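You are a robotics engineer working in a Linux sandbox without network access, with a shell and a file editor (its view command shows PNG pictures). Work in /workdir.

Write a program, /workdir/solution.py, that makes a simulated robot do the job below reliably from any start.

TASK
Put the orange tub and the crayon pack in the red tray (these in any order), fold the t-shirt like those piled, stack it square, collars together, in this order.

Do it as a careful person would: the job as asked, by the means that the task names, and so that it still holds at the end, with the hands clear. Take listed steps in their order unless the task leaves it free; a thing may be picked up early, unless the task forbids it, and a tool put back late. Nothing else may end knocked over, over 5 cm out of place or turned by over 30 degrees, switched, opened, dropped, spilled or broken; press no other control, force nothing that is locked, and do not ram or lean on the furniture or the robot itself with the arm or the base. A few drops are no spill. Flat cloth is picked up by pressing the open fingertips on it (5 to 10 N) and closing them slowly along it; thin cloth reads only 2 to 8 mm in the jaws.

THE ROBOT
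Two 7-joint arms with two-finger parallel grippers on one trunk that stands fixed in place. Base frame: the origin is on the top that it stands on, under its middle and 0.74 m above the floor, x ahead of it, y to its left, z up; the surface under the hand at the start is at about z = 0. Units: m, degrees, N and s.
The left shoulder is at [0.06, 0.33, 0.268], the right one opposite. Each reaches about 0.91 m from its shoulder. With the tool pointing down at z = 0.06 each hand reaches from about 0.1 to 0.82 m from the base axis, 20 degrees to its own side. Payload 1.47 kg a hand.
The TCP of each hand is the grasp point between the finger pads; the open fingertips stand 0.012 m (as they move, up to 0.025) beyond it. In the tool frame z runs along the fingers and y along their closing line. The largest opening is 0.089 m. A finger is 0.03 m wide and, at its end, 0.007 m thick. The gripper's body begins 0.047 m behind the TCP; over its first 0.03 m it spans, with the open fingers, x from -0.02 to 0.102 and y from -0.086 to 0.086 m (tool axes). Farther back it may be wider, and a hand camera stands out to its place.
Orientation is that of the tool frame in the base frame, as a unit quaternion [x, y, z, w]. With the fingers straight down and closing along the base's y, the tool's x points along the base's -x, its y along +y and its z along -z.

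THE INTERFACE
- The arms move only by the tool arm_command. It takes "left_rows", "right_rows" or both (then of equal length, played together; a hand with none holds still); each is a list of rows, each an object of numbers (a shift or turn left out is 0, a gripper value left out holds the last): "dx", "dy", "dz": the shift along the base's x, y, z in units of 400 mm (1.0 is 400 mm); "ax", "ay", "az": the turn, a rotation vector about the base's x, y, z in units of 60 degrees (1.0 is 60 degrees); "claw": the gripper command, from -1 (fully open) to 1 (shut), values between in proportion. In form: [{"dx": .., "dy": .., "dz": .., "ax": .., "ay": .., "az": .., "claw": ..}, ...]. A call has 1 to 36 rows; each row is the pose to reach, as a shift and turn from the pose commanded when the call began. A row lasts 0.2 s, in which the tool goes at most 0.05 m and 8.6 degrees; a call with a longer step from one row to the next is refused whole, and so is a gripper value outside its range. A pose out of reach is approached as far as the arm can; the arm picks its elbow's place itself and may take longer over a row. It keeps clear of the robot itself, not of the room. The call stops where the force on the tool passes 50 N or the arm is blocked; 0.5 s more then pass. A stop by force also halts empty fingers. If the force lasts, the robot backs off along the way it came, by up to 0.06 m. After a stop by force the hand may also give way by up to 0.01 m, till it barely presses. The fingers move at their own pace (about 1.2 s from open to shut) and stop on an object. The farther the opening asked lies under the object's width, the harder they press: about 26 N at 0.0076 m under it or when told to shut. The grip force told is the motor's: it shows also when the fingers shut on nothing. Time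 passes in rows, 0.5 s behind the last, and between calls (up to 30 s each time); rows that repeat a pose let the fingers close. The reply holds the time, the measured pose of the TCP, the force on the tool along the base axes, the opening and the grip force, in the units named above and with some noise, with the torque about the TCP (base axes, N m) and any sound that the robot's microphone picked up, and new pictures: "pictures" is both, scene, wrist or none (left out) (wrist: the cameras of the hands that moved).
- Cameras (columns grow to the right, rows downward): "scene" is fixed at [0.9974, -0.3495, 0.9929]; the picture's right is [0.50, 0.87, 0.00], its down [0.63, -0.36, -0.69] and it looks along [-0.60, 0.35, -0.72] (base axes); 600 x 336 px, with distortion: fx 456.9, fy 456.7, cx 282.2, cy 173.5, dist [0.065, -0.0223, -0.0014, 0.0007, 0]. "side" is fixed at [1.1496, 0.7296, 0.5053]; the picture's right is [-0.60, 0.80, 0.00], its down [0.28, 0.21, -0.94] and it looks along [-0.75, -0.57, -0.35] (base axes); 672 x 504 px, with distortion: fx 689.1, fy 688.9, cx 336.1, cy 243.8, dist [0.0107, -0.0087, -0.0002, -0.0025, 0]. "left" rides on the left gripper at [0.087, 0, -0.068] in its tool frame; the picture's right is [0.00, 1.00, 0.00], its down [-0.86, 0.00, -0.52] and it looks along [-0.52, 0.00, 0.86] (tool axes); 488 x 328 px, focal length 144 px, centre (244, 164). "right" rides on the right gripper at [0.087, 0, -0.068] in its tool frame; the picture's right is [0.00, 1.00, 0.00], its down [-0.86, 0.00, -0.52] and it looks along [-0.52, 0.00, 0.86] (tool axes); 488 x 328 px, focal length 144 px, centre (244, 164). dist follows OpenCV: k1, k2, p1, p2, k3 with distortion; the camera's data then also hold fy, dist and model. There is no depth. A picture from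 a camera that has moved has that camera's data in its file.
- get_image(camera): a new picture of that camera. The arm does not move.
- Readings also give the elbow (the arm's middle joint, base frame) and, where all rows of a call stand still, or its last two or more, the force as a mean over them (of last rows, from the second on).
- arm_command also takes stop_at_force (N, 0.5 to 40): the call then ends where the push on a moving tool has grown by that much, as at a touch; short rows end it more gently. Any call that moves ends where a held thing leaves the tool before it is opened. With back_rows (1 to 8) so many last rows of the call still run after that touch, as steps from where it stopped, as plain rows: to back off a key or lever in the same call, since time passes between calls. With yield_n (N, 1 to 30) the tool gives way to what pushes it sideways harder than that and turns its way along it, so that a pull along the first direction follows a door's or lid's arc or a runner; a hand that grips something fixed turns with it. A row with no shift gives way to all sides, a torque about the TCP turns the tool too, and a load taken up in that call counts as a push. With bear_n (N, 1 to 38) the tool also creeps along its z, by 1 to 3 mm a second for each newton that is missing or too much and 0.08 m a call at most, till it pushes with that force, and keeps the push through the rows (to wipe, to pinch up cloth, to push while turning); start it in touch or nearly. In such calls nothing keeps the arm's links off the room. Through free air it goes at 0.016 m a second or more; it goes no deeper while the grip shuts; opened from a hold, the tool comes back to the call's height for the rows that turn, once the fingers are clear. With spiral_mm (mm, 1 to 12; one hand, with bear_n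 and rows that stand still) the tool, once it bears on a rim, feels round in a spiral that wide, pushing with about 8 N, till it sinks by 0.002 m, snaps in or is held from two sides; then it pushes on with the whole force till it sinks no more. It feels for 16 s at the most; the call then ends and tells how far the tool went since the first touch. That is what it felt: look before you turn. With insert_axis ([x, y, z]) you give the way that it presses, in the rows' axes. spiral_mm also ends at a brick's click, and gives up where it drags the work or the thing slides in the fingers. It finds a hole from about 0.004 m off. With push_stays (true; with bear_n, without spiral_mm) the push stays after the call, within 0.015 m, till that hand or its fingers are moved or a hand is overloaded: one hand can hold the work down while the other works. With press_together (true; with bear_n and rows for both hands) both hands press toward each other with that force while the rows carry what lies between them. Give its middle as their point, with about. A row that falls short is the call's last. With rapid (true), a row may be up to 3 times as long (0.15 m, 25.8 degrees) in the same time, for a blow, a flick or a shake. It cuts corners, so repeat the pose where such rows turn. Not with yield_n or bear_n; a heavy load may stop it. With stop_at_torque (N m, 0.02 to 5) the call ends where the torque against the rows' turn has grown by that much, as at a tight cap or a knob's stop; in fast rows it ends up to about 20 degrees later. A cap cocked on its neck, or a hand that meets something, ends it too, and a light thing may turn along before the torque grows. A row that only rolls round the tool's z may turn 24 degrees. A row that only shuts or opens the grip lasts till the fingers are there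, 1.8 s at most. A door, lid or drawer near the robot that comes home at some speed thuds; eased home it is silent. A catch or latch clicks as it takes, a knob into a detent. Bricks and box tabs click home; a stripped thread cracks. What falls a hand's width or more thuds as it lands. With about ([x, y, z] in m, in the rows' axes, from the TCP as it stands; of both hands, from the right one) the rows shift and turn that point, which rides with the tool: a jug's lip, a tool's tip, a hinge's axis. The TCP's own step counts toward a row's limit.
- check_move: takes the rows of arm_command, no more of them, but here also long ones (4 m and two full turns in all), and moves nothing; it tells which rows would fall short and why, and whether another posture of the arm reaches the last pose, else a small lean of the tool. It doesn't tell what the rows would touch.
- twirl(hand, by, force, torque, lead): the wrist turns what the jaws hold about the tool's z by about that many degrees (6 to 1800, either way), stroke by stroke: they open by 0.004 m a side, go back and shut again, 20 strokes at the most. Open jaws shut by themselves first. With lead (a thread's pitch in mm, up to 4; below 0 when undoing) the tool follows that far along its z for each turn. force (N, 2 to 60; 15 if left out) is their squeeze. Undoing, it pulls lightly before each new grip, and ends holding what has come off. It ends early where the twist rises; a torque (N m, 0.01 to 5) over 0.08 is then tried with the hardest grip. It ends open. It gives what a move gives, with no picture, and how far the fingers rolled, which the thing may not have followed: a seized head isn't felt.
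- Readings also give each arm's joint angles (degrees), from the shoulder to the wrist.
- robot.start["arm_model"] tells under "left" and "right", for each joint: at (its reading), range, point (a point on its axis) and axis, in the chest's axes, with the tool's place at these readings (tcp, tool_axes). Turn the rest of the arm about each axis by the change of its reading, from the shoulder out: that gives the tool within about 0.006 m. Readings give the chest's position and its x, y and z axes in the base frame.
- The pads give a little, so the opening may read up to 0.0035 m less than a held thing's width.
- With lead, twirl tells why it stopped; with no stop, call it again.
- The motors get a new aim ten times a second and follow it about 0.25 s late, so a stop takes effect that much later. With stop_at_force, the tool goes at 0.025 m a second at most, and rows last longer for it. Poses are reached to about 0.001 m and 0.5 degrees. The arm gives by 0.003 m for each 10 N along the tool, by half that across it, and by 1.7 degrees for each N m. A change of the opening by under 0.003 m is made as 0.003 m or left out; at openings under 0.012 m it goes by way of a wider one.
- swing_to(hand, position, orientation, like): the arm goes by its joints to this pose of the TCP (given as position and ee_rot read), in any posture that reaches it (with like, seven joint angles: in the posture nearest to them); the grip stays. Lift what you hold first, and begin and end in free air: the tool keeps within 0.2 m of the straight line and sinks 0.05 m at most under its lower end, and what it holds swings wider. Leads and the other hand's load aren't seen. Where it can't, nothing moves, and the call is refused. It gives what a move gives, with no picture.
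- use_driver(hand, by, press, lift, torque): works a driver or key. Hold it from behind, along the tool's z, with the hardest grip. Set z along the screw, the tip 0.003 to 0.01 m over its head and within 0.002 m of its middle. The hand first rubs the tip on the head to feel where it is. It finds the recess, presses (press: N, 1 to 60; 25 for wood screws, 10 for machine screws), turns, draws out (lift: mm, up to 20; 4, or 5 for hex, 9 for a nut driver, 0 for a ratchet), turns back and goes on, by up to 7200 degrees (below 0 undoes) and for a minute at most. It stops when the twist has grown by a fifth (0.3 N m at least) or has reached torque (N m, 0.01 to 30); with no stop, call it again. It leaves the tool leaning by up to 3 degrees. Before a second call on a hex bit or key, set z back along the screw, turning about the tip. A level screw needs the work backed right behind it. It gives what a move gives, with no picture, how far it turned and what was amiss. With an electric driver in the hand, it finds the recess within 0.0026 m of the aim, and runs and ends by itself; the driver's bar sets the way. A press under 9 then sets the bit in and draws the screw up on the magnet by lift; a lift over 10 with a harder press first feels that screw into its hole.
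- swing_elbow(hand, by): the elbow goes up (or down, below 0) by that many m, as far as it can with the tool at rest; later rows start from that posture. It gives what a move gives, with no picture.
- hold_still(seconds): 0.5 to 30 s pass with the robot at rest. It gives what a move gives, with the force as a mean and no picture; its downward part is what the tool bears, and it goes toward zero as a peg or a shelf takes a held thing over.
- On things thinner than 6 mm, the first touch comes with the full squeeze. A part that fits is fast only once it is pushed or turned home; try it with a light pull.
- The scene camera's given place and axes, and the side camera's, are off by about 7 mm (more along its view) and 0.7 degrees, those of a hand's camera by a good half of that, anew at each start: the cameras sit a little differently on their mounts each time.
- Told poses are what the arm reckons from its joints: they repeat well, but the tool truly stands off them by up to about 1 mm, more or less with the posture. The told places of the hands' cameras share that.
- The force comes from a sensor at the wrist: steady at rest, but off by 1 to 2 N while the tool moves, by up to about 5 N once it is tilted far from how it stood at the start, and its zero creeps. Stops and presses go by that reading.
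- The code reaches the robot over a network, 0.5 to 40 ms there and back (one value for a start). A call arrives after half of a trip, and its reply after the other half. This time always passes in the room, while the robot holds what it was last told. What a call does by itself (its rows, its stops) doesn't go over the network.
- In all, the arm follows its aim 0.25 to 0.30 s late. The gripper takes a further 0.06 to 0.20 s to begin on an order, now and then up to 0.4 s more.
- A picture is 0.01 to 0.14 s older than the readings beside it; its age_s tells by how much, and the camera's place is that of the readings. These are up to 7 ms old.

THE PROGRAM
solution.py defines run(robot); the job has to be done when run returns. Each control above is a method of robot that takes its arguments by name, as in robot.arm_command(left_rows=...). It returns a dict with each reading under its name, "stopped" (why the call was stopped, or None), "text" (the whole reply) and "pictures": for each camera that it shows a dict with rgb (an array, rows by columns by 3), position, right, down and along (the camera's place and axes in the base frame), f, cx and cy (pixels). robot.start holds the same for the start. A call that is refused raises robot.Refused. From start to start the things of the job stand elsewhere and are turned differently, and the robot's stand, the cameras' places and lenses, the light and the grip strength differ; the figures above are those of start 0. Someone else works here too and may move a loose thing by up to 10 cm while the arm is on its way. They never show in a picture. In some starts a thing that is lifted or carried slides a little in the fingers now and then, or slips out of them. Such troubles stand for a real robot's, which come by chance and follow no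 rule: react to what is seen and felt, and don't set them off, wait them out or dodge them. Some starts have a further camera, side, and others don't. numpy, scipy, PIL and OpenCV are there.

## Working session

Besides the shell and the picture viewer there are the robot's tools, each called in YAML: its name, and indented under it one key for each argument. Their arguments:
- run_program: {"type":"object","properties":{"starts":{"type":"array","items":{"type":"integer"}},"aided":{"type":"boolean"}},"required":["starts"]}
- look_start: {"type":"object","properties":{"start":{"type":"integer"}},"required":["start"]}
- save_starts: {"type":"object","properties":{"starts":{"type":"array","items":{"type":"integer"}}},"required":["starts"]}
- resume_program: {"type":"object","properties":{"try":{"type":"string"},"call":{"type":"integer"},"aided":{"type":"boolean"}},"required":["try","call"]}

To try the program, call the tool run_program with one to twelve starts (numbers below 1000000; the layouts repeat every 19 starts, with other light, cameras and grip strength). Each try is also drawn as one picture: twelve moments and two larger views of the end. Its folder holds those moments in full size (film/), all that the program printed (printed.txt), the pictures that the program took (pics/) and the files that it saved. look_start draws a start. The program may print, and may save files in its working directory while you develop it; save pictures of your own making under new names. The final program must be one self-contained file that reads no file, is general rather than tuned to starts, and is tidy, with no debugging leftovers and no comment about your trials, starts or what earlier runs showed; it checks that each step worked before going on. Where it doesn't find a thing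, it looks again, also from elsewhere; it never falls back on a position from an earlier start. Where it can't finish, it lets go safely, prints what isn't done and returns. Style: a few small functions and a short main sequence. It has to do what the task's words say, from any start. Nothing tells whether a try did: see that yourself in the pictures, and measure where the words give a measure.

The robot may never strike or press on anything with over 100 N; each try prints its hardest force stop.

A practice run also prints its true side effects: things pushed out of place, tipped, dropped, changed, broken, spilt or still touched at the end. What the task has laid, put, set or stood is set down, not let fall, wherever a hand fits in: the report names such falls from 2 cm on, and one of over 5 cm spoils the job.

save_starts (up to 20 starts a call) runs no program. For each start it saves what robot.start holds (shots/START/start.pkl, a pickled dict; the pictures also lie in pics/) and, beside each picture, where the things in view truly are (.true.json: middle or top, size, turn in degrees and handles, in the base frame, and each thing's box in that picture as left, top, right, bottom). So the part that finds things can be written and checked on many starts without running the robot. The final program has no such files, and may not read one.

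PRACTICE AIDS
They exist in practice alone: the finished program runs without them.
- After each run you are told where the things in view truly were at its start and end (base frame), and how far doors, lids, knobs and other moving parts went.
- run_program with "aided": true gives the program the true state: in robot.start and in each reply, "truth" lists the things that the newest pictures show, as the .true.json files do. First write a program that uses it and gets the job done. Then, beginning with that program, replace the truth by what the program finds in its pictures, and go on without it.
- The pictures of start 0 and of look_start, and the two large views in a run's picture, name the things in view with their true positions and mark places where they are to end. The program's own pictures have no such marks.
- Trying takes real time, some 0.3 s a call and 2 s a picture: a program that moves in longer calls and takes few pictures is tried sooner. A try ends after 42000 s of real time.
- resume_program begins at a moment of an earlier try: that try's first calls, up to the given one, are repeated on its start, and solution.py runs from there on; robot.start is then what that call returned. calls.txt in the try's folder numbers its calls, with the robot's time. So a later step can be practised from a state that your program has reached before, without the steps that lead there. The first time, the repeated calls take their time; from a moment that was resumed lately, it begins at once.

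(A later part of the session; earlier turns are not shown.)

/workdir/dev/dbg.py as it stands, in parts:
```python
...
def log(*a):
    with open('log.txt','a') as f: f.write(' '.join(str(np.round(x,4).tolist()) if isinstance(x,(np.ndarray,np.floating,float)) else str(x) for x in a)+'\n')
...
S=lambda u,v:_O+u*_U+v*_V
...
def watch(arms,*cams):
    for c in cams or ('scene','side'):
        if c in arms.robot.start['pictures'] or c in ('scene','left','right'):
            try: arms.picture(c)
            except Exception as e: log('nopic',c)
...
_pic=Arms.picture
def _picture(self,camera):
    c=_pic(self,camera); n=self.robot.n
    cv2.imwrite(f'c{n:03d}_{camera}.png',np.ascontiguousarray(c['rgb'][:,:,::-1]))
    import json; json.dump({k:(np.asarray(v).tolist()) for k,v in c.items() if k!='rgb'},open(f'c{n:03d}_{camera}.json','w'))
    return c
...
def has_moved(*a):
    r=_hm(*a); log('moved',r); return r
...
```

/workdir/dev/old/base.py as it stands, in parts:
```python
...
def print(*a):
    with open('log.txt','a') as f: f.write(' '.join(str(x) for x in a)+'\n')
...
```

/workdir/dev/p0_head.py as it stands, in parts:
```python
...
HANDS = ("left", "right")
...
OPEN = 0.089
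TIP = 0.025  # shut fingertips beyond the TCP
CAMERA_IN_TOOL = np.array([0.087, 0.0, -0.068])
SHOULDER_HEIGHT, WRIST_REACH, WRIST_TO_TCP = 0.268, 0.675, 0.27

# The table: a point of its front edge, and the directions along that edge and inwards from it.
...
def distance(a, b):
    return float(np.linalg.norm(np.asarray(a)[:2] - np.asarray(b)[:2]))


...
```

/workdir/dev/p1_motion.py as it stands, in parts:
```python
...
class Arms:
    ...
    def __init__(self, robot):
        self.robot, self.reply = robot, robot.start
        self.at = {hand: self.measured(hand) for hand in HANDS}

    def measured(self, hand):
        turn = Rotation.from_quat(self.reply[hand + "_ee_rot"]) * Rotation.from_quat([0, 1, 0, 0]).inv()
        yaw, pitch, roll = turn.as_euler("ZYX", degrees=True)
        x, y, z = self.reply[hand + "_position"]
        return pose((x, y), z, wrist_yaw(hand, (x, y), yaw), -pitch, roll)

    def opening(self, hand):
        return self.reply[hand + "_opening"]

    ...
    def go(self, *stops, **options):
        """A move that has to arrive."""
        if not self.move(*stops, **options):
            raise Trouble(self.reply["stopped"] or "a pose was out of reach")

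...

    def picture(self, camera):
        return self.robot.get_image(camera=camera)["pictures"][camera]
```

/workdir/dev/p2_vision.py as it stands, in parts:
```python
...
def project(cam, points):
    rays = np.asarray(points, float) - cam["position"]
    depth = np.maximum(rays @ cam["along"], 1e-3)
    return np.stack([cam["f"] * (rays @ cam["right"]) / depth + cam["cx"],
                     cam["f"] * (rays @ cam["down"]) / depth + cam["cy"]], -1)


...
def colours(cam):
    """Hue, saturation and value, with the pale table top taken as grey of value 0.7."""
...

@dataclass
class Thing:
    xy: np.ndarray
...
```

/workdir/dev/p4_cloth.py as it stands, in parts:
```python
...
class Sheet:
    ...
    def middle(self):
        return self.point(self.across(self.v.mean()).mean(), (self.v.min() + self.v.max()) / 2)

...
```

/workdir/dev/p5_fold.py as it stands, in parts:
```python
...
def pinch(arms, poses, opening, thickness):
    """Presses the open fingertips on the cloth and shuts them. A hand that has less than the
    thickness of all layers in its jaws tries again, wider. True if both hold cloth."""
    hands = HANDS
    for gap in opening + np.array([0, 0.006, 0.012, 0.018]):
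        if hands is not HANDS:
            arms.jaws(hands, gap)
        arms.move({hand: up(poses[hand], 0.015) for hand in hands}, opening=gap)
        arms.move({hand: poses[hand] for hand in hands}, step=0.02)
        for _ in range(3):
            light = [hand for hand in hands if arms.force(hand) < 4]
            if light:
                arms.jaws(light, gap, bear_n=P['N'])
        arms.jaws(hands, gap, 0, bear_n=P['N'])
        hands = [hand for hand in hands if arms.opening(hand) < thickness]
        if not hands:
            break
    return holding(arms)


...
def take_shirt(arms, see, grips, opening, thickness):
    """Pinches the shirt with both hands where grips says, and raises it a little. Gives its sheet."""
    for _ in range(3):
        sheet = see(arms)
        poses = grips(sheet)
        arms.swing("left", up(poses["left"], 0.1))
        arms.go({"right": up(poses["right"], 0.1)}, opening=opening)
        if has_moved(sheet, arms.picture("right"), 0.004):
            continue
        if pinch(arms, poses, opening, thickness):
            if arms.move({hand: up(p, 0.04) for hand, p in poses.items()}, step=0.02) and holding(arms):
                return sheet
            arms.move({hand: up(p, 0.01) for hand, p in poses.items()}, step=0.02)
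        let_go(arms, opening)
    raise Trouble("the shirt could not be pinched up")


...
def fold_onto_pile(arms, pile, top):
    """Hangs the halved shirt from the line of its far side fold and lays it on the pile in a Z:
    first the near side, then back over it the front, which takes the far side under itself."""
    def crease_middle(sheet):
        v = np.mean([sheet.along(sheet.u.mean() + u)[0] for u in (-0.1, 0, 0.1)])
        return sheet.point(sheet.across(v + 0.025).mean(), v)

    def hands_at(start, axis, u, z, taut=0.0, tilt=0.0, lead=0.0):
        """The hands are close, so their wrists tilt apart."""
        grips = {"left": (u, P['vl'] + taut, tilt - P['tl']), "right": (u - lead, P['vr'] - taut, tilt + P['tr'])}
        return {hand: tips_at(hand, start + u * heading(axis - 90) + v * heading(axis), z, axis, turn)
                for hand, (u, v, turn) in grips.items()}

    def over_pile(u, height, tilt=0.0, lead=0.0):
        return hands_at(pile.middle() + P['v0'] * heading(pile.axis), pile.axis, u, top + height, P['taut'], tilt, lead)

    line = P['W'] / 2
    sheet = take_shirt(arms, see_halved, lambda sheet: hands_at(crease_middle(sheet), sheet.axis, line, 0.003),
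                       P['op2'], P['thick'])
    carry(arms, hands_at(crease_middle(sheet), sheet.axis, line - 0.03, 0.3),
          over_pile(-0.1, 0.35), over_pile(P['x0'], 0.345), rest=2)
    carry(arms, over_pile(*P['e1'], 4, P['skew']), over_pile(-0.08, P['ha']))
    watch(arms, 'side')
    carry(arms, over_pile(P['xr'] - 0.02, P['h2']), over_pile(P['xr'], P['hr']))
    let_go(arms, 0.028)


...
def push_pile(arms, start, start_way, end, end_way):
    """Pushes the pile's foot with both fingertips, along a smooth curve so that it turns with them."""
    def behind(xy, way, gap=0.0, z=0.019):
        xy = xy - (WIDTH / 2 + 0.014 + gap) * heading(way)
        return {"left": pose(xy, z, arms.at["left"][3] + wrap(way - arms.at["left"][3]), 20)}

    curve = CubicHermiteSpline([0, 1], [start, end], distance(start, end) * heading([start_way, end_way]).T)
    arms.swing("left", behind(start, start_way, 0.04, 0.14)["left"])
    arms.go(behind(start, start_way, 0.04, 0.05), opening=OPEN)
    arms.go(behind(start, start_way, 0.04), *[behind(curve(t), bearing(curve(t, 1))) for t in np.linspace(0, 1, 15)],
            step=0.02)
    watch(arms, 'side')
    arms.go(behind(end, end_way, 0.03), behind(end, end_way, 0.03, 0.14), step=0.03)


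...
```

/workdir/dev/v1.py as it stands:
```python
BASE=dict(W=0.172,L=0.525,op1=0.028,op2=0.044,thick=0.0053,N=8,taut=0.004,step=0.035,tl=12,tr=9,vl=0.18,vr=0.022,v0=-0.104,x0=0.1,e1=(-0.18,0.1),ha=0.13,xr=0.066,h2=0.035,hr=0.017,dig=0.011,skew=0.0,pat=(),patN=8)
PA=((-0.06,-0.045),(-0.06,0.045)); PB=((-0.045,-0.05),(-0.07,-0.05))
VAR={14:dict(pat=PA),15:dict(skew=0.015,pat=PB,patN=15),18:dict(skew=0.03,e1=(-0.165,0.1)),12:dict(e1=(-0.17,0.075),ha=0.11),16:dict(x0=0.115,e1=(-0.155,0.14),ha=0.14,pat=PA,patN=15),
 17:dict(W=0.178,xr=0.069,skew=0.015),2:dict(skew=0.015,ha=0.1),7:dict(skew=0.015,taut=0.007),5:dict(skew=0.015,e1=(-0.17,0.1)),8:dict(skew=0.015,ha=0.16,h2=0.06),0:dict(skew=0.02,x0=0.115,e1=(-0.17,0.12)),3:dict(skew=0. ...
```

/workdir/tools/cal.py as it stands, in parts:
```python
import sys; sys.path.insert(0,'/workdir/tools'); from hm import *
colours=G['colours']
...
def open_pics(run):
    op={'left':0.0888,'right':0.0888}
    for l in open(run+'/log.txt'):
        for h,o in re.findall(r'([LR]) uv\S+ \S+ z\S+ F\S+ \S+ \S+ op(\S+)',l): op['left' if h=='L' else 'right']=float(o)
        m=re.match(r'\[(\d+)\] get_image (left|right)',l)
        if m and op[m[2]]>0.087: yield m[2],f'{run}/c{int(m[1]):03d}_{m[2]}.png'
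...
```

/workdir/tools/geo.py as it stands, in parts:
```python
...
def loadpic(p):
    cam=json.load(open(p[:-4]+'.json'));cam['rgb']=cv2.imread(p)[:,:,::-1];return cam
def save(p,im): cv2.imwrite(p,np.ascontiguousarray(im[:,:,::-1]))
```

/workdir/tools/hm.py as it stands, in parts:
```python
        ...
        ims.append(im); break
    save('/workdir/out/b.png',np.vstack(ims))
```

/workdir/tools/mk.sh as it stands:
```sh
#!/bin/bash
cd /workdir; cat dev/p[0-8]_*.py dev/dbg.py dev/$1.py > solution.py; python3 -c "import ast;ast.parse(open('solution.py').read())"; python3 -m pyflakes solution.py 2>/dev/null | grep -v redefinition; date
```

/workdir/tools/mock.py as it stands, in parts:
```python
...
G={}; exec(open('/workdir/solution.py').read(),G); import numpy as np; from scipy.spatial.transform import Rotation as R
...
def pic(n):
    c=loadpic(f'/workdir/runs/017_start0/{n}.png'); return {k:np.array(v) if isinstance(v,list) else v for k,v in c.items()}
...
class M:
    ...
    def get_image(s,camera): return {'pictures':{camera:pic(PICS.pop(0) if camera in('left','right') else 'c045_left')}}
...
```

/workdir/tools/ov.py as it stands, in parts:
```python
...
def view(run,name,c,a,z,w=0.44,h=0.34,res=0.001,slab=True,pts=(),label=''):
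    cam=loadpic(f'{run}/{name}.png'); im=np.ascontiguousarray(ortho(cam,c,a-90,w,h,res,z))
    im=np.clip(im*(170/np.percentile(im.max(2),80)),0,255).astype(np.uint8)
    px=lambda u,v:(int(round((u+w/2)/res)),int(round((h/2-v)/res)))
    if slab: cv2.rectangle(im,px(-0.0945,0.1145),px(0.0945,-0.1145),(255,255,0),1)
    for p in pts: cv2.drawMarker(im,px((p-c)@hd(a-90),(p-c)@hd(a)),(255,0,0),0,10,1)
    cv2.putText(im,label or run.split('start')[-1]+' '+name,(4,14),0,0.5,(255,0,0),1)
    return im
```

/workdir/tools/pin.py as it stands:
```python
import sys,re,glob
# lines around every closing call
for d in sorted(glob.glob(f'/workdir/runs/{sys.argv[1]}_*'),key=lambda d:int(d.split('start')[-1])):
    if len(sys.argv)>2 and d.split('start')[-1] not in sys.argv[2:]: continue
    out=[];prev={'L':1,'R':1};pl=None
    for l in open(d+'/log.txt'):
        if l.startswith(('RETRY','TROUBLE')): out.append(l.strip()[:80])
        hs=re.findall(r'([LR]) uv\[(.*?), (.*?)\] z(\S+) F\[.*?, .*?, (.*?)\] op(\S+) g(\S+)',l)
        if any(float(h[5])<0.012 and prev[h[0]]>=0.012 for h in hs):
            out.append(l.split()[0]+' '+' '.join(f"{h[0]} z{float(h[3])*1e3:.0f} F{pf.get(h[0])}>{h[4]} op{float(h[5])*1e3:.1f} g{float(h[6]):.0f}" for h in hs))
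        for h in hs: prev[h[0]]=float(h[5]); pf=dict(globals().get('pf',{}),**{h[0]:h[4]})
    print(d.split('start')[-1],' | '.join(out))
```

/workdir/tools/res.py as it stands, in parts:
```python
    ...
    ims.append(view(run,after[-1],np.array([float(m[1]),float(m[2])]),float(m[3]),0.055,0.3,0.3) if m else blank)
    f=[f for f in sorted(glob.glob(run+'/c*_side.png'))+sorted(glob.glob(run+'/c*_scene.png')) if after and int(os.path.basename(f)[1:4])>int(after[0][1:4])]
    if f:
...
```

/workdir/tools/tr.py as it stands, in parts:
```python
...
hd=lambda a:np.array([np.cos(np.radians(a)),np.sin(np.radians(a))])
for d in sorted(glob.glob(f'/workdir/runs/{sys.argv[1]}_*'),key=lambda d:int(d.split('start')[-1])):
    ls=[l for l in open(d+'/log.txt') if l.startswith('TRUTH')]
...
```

```bash
cd /workdir && python3 tools/pin.py 019 | cut -c1-200; awk '/WORK/{f=1} f' runs/019_start5/log.txt | cut -c1-230 | sed -n 4,22p; for d in runs/019_*; do echo "== $d $(grep -E '^\[[0-9]+\] t=[0-9.]+ [0-9]{3}s L' $d/log.txt | grep -v ' R uv' | tail -1| cut -c1-150)"; done; grep -c "SEE folded" runs/019*/log.txt | tr '\n' ' '; grep -h "WORK" -B1 runs/019*/log.txt | grep SEE
```

```text
0 
2 [40] L z27 F5.5>8.7 op4.4 g28 R z27 F5.1>7.6 op2.4 g28 | [45] R z27 F4.6>8.7 op4.0 g28 | [87] L z31 F7.1>6.4 op7.2 g14 R z30 F6.3>7.9 op6.8 g25
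3 [48] L z29 F5.7>8.1 op4.0 g28 R z27 F4.3>8.4 op4.3 g28 | [89] L z32 F4.2>8.5 op7.2 g19 R z30 F5.1>9.0 op6.8 g20
5 [40] L z28 F5.5>6.9 op4.1 g28 R z27 F4.7>7.6 op4.1 g27 | [80] L z31 F8.2>4.9 op5.3 g28 R z30 F4.2>8.5 op7.2 g20
7 [41] L z27 F6.0>8.0 op4.2 g25 R z26 F6.6>8.0 op1.9 g9 | [47] R z26 F4.7>8.1 op4.2 g7 | [89] L z31 F5.6>8.7 op7.2 g14 R z30 F5.3>8.3 op7.2 g13
8 [40] L z27 F5.4>6.8 op3.8 g27 R z27 F4.7>7.0 op4.9 g7 | [81] L z30 F9.3>10.6 op7.3 g15 R z30 F4.9>7.4 op6.6 g17
12 [40] L z28 F5.0>6.5 op4.3 g21 R z28 F7.0>7.7 op4.3 g20 | [81] L z31 F6.0>8.2 op7.2 g12 R z32 F5.9>8.1 op7.2 g18
14 
15 [40] L z27 F5.3>8.9 op2.9 g13 R z27 F5.0>8.0 op3.3 g9 | [80] L z31 F5.5>11.0 op4.8 g28 R z31 F4.6>7.3 op6.4 g14 | [86] L z30 F7.4>5.3 op7.3 g13
16 [40] L z27 F6.0>8.6 op3.8 g28 R z27 F4.2>8.4 op5.1 g3 | [81] L z31 F8.1>11.4 op6.4 g16 R z30 F4.8>8.8 op6.7 g20
17 [40] L z28 F5.5>7.7 op4.5 g28 R z27 F4.5>8.0 op4.0 g28 | [81] L z30 F10.1>7.7 op6.4 g16 R z31 F4.2>8.2 op7.7 g20
18 [40] L z27 F5.1>8.2 op3.7 g28 R z28 F5.5>8.3 op4.8 g17 | [80] L z31 F5.6>7.0 op6.0 g17 R z30 F4.7>8.3 op6.0 g22
[72] t=107.1 6s R uv[-0.339, 0.015] z0.306 F[-0.2, -0.7, -0.2] op0.0888 g0.0  
[73] get_image right
SEE halved_shirt [-0.3409, 0.0715] 135.4 [0.4318, 0.2254]
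[74] t=108.7 4s L uv[-0.254, 0.148] z0.1296 F[0.1, 0.8, 0.7] op0.0888 g0.0 eL[-0.36, 0.55] q[0, -25, 44, 156, 32, 33, -26] 
[75] t=113.9 15s R uv[-0.254, -0.021] z0.1292 F[-0.3, -0.3, 0.0] op0.0439 g0.1  
[76] get_image right
moved False
[77] t=115.4 22s L uv[-0.254, 0.146] z0.046 F[0.0, 0.2, 0.6] op0.0439 g0.0 R uv[-0.253, -0.02] z0.0453 F[-0.3, 0.0, 0.0] op0.0439 g0.1 eL[-0.29, 0.47] q[-12, -3, 57, 160, 14, 10, -13] 
[78] t=116.3 24s L uv[-0.255, 0.147] z0.0309 F[0.3, 0.7, 1.8] op0.0439 g0.2 R uv[-0.254, -0.02] z0.0306 F[-0.5, -0.1, 0.6] op0.0439 g0.1 eL[-0.25, 0.45] q[-15, 3, 53, 160, -13, 6, 6] 
[79] t=117.0 26s L uv[-0.255, 0.145] z0.0295 F[-1.1, 0.9, 8.2] op0.0449 g1.6 R uv[-0.253, -0.02] z0.0293 F[-0.7, -1.2, 4.2] op0.0444 g0.5 eL[-0.25, 0.45] q[-14, 4, 51, 159, -16, 6, 8] 
[80] t=119.8 149s L uv[-0.255, 0.145] z0.0313 F[1.2, 0.0, 4.9] op0.0053 g27.5 R uv[-0.251, -0.02] z0.0303 F[-0.5, -0.9, 8.5] op0.0072 g20.2 eL[-0.25, 0.45] q[-15, 3, 53, 160, -14, 5, 6] 
[81] t=121.0 58s L uv[-0.255, 0.149] z0.0695 F[0.1, -0.5, 0.1] op0.0053 g27.7 R uv[-0.257, -0.02] z0.0652 F[-0.2, 0.1, -0.5] op0.0067 g18.5 eL[-0.33, 0.5] q[-10, -12, 58, 159, 32, 18, -26] 
[82] t=126.1 195s L uv[0.107, 0.187] z0.4152 F[1.0, -0.6, -0.1] op0.0053 g28.1 R uv[0.088, 0.014] z0.4037 F[-0.9, 0.7, 0.9] op0.006 g16.8 eL[-0.23, 0.48] q[-16, 0, 6, 88, 9, 84, -54] 
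[83] t=129.7 139s L uv[-0.073, 0.186] z0.2008 F[1.0, -0.8, 0.6] op0.0053 g28.3 R uv[-0.074, 0.01] z0.2009 F[-1.2, 0.8, -0.4] op0.0055 g27.9 eL[-0.34, 0.54] q[-7, -22, 17, 145, 18, 47, -47] 
[84] get_image side
[85] t=131.7 105s L uv[0.072, 0.186] z0.0877 F[1.1, -0.3, 0.5] op0.0053 g27.7 R uv[0.062, 0.013] z0.0833 F[-1.4, 0.6, 1.6] op0.0053 g27.9 eL[-0.19, 0.45] q[-14, 9, 10, 133, 14, 29, -60] 
[86] t=133.1 68s L uv[0.072, 0.186] z0.0877 F[0.3, 0.7, 0.5] op0.0281 g0.1 R uv[0.062, 0.013] z0.0837 F[0.4, 0.1, 0.9] op0.0283 g0.2 eL[-0.19, 0.45] q[-14, 9, 10, 133, 14, 29, -60] 
[87] t=134.4 43s L uv[0.071, 0.186] z0.1477 F[0.1, 0.5, 0.2] op0.0281 g0.1 R uv[0.061, 0.013] z0.1468 F[-0.4, -0.2, 0.9] op0.0283 g0.1 eL[-0.23, 0.47] q[-14, 2, 9, 131, 13, 39, -58] 
[88] t=135.1 3s L uv[0.071, 0.186] z0.1479 F[0.2, 0.3, 0.1] op0.0281 g0.0 R uv[0.062, 0.013] z0.1471 F[-0.3, -0.3, 0.5] op0.0283 g0.0 eL[-0.23, 0.47] q[-14, 2, 9, 131, 13, 39, -58] 
== runs/019_start0 
== runs/019_start12 [103] t=154.8 202s L uv[0.324, 0.101] z0.0188 F[-0.1, -0.8, 0.4] op0.0883 g0.1 eL[-0.05, 0.34] q[-9, 62, 6, 59, -29, 54, -97] 
== runs/019_start14 
== runs/019_start15 [86] t=140.6 271s L uv[-0.239, 0.138] z0.0305 F[0.1, -1.2, 5.3] op0.0073 g13.1 eL[-0.24, 0.44] q[-10, 5, 46, 158, -11, 6, 0] 
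== runs/019_start16 [116] t=179.7 117s L uv[0.285, 0.213] z0.0183 F[0.6, -1.2, -0.8] op0.089 g0.0 eL[-0.06, 0.44] q[-28, 40, 12, 103, -39, 22, -127] 
== runs/019_start17 [103] t=161.0 189s L uv[0.28, 0.102] z0.0192 F[-0.2, -0.6, 0.1] op0.0888 g0.1 eL[-0.07, 0.35] q[-7, 53, 5, 75, -31, 47, -93] 
== runs/019_start18 [102] t=157.8 176s L uv[0.266, 0.215] z0.0191 F[-0.3, -0.9, 0.3] op0.0883 g0.1 eL[-0.06, 0.45] q[-32, 38, 18, 106, -48, 25, -114] 
== runs/019_start2 
== runs/019_start3 [111] t=171.9 154s L uv[0.282, 0.19] z0.02 F[0.0, 0.1, -0.4] op0.0887 g0.1 eL[-0.04, 0.46] q[-38, 43, 25, 101, -47, 24, -136] 
== runs/019_start5 [101] t=162.0 190s L uv[0.276, 0.165] z0.019 F[0.3, -0.8, 1.0] op0.0883 g0.1 eL[-0.08, 0.37] q[-8, 42, -2, 96, -25, 29, -113] 
== runs/019_start7 
== runs/019_start8 [103] t=167.4 162s L uv[0.302, 0.094] z0.0185 F[-0.6, -0.6, 0.4] op0.0889 g0.0 eL[-0.06, 0.34] q[-8, 57, 5, 68, -29, 47, -101] 
runs/019_start0/log.txt:0 runs/019_start12/log.txt:6 runs/019_start14/log.txt:0 runs/019_start15/log.txt:7 runs/019_start16/log.txt:7 runs/019_start17/log.txt:6 runs/019_start18/log.txt:6 runs/019_start2/log.txt:6 runs/019_start3/log.txt:6 runs/019_start5/log.txt:6 runs/019_start7/log.txt:6 runs/019_start8/log.txt:6 SEE folded_shirt [0.006, 0.0996] 136.4 [0.1777, 0.2157]
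SEE folded_shirt [0.0034, 0.1017] 134.8 [0.1825, 0.2213]
SEE folded_shirt [0.0032, 0.1029] 136.3 [0.1807, 0.2164]
SEE folded_shirt [0.0032, 0.101] 135.0 [0.1805, 0.2184]
SEE folded_shirt [0.0034, 0.1012] 135.6 [0.1793, 0.2166]
SEE folded_shirt [0.0035, 0.1015] 136.9 [0.1803, 0.2178]
SEE folded_shirt [0.0068, 0.1037] 135.1 [0.1801, 0.2172]
SEE folded_shirt [0.0072, 0.101] 135.6 [0.1866, 0.2251]
SEE folded_shirt [0.0068, 0.1014] 139.1 [0.1804, 0.2177]
SEE folded_shirt [0.0016, 0.0998] 135.1 [0.1833, 0.221]
```

```bash
cd /workdir && cat > tools/sd.py <<'E'
# sd.py RUN : side pictures during and after the lay-down, cropped round the stacking place, plus halved view
import sys,os; sys.path.insert(0,'/workdir/tools'); from ov import *
rows=[]
for run in sorted(glob.glob(f'/workdir/runs/{sys.argv[1]}_*'),key=lambda d:int(d.split('start')[-1])):
    if len(sys.argv)>2 and run.split('start')[-1] not in sys.argv[2:]: continue
    L=open(run+'/log.txt').read(); fs=sorted(glob.glob(run+'/c*_side.png'))
    if not fs: continue
    n=int(re.findall(r'^\[(\d+)\] get_image right',L[:L.rindex('SEE halved')],re.M)[-1]); ims=[view(run,f'c{n:03d}_right',S(-0.34,0.075),135,0.006,0.5,0.4)]
    for f in fs[:2]:
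        cam=loadpic(f); q=project(cam,[*S(0,0.1),0.09]).astype(int); r=int(0.19*cam['f']/np.linalg.norm(np.array(cam['position'])-[*S(0,0.1),0.04]))
        im=cv2.copyMakeBorder(np.ascontiguousarray(cam['rgb']),400,400,400,400,0); q+=400
        im=cv2.resize(im[q[1]-r:q[1]+r,q[0]-r:q[0]+r],(400,400),interpolation=cv2.INTER_CUBIC); ims.append(np.clip(im*(200/np.percentile(im.max(2),90)),0,255).astype(np.uint8))
    rows.append(np.hstack([cv2.resize(i,(i.shape[1],400)) for i in ims]))
save('/workdir/out/b.png',np.vstack(rows))
E
python3 tools/sd.py 019 5 8 15 12 && echo ok
```

```text
ok
```

View /workdir/out/b.png

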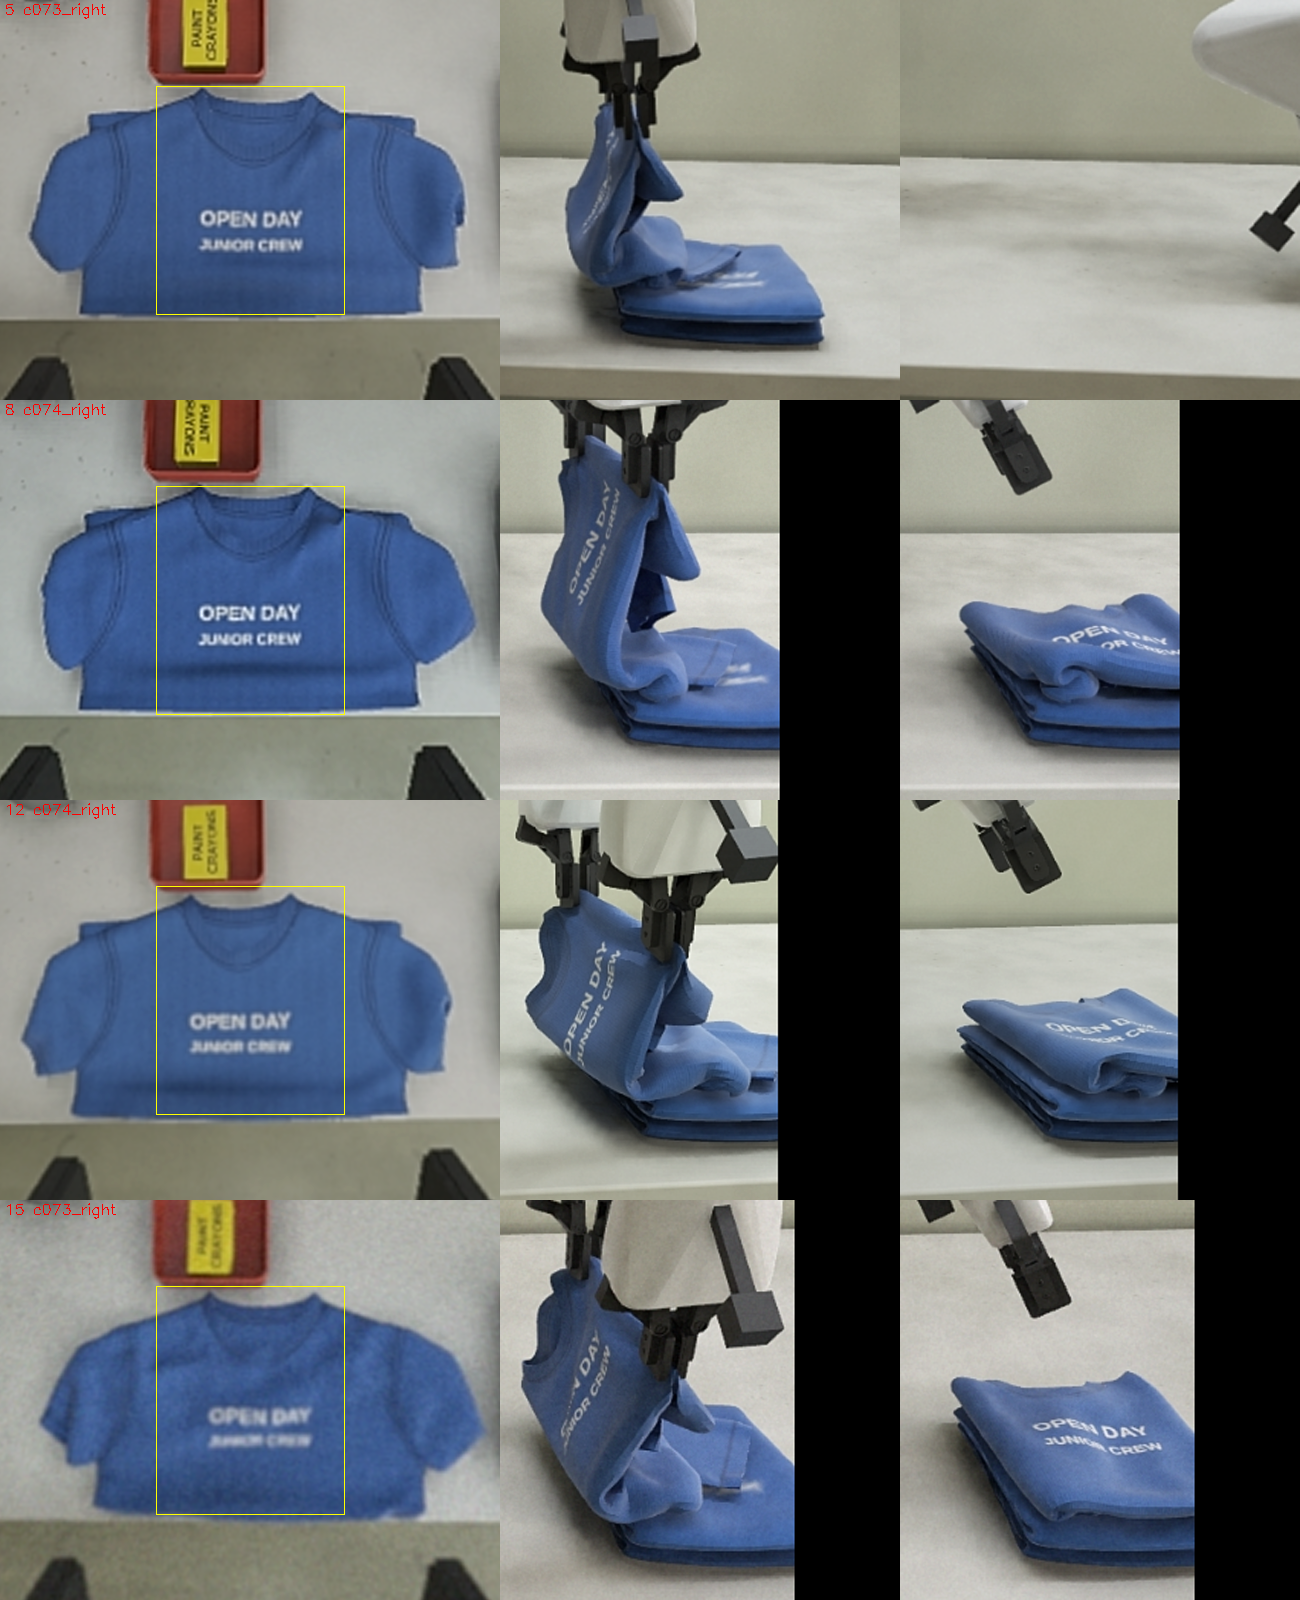

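```bash
cd /workdir && python3 - <<'E'
def sub(f,a,b):
    s=open(f).read(); assert a in s,(f,a); open(f,'w').write(s.replace(a,b))
sub('dev/p0_head.py','''CAMERA_IN_TOOL = np.array([0.087, 0.0, -0.068])
''','''CAMERA_IN_TOOL = np.array([0.087, 0.0, -0.068])
TIP_IN_CAMERA = np.array([0.048, 0.021, 0.101])  # an open fingertip: to either side, down and ahead
''')
sub('dev/p1_motion.py','''        self.at = {hand: self.measured(hand) for hand in HANDS}
''','''        self.at = {hand: self.measured(hand) for hand in HANDS}
        self.mount_errors = {hand: [] for hand in HANDS}
''')
sub('dev/p1_motion.py','''    def picture(self, camera):
        return self.robot.get_image(camera=camera)["pictures"][camera]
''','''    def picture(self, hand):
        """A picture of the hand's camera, with the camera's place corrected."""
        cam = dict(self.robot.get_image(camera=hand)["pictures"][hand])
        error = mount_error(cam) if self.opening(hand) > OPEN - 0.002 else None
        if error is not None:
            self.mount_errors[hand].append(error)
        error = np.median(self.mount_errors[hand] or [np.zeros(3)], axis=0)
        cam["position"] = cam["position"] + error @ np.array([cam["right"], cam["down"], cam["along"]])
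        return cam
''')
sub('dev/p2_vision.py','''@dataclass
class Thing:''','''def mount_error(cam):
    """How far a hand's camera sits from its told place, in its own axes, by where it shows the open
    fingertips. None if they aren't plain to see."""
    value, centre, tips = colours(cam)[2], np.array([cam["cx"], cam["cy"]]), []
    for side in (-1, 1):
        left, top = np.int32(centre + cam["f"] * TIP_IN_CAMERA[:2] * [side, 1] / TIP_IN_CAMERA[2] - [40, 25])
        window = value[top:top + 60, left:left + 80]
        _, labels = cv2.connectedComponents(cv2.medianBlur(np.uint8(window < np.percentile(window, 8) + 0.1), 3))
        rows, columns = np.nonzero(labels == np.bincount(labels[labels > 0], minlength=1).argmax())
        end = columns[rows < rows.min() + 3]
        if rows.min() == 0 or np.ptp(end) > 16:
            return None
        tips.append(([left + end.mean(), top + rows.min()] - centre) / cam["f"])
    apart = tips[1] - tips[0]
    error = TIP_IN_CAMERA * [0, 1, 1] - np.append(np.mean(tips, 0), 1) * 2 * TIP_IN_CAMERA[0] / apart[0]
    return error if abs(apart[1]) < 0.03 and np.linalg.norm(error) < 0.025 else None


@dataclass
class Thing:''')
sub('dev/p5_fold.py','''    for _ in range(3):
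        sheet = see(arms)
        poses = grips(sheet)
''','''    sheet = None
    for _ in range(4):
        before, sheet = sheet, see(arms)
        poses = grips(sheet)
''')
sub('dev/p5_fold.py','''        if has_moved(sheet, arms.picture("right"), 0.004):
''','''        seen_twice = before and distance(before.middle(), sheet.middle()) < 0.01
        if not seen_twice and has_moved(sheet, arms.picture("right"), 0.004):
''')
sub('dev/p5_fold.py','''    watch(arms, 'side')
    arms.go(behind(end''','''    arms.go(behind(end''')
s=open('dev/dbg.py').read()
s=s.replace("c=_pic(self,camera); n=self.robot.n","c=_pic(self,camera) if camera in HANDS else self.robot.get_image(camera=camera)['pictures'][camera]; n=self.robot.n")
open('dev/dbg.py','w').write(s)
open('dev/v1.py','w').write('''BASE=dict(W=0.178,L=0.53,op1=0.03,op2=0.046,thick=0.0057,N=8,taut=0.004,step=0.035,tl=12,tr=9,vl=0.177,vr=0.022,v0=-0.107,x0=0.085,e1=(-0.182,0.085),ha=0.12,xr=0.069,h2=0.03,hr=0.017,dig=0.011,skew=0.015,patN=15,
 pat=((-0.045,-0.05),(-0.072,-0.05),(-0.06,0.045),(0.068,-0.05)))
B=dict(x0=0.07,e1=(-0.17,0.11),skew=0.025,ha=0.13,h2=0.035,taut=0.002,pat=((-0.04,-0.048),(-0.07,-0.048),(-0.06,0.04)),patN=20)
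VAR={s:B for s in (0,4,8,9,11,12)}
''')
E
sed -i "s/^    return im$/    return im/" tools/ov.py; tools/mk.sh v1 && python3 tools/mock.py | tail -12; cat > /tmp/v.py <<'E'
import sys; sys.path.insert(0,'/workdir/tools'); from cal import *
for run in sorted(glob.glob('/workdir/runs/019_*'))[:6]:
    E={h:[G['mount_error'](pic(f)) for hh,f in open_pics(run) if hh==h] for h in('left','right')}
    print(run[-10:],{h:(sum(e is None for e in E[h]),np.round(1000*np.median([e for e in E[h] if e is not None],0),1).tolist()) for h in E})
def fixed(c,e):
    c=dict(c); c['position']=c['position']+e@np.array([c['right'],c['down'],c['along']]); return c
E
python3 /tmp/v.py
```

```text
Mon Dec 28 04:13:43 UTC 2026
SEE folded_shirt [0.4154, 0.2566] 140.4 [0.1787, 0.2164]
SEE folded_shirt [0.4154, 0.2566] 140.4 [0.1787, 0.2162]
SEE folded_shirt [0.0081, 0.1033] 136.8 [0.1788, 0.2161]
WORK [0.5482, 0.2413] 136.7796 0.042
SEE halved_shirt [-0.3344, 0.0678] 135.0 [0.4443, 0.2206]
SEE folded_shirt [0.0126, 0.1032] 139.4 [0.1978, 0.2298]
edges [0.0961, 0.1141, 0.1036, 0.1163] size [0.1997, 0.2303]
SEE folded_shirt [0.0126, 0.1032] 139.4 [0.1978, 0.2298]
edges [0.0961, 0.1141, 0.1036, 0.1163] size [0.1997, 0.2303]
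SEE folded_shirt [0.4308, 0.2524] 141.4 [0.2012, 0.2342]
HOME [0.7278, 0.6376] 140.4257

019_start0 {'left': (0, [-0.1, 4.0, -0.6]), 'right': (0, [0.7, -2.0, 9.2])}
19_start12 {'left': (0, [-4.2, 2.3, -4.3]), 'right': (0, [-0.9, 1.8, -5.4])}
19_start14 {'left': (0, [-4.2, -1.8, 0.0]), 'right': (0, [-0.6, 3.5, 12.5])}
19_start15 {'left': (0, [1.9, 0.8, 2.5]), 'right': (0, [-1.5, 0.4, -3.4])}
19_start16 {'left': (0, [-0.7, -0.4, 0.0]), 'right': (0, [1.8, 4.2, 4.1])}
19_start17 {'left': (0, [1.6, -0.8, 1.4]), 'right': (0, [4.7, 3.2, 4.1])}
```

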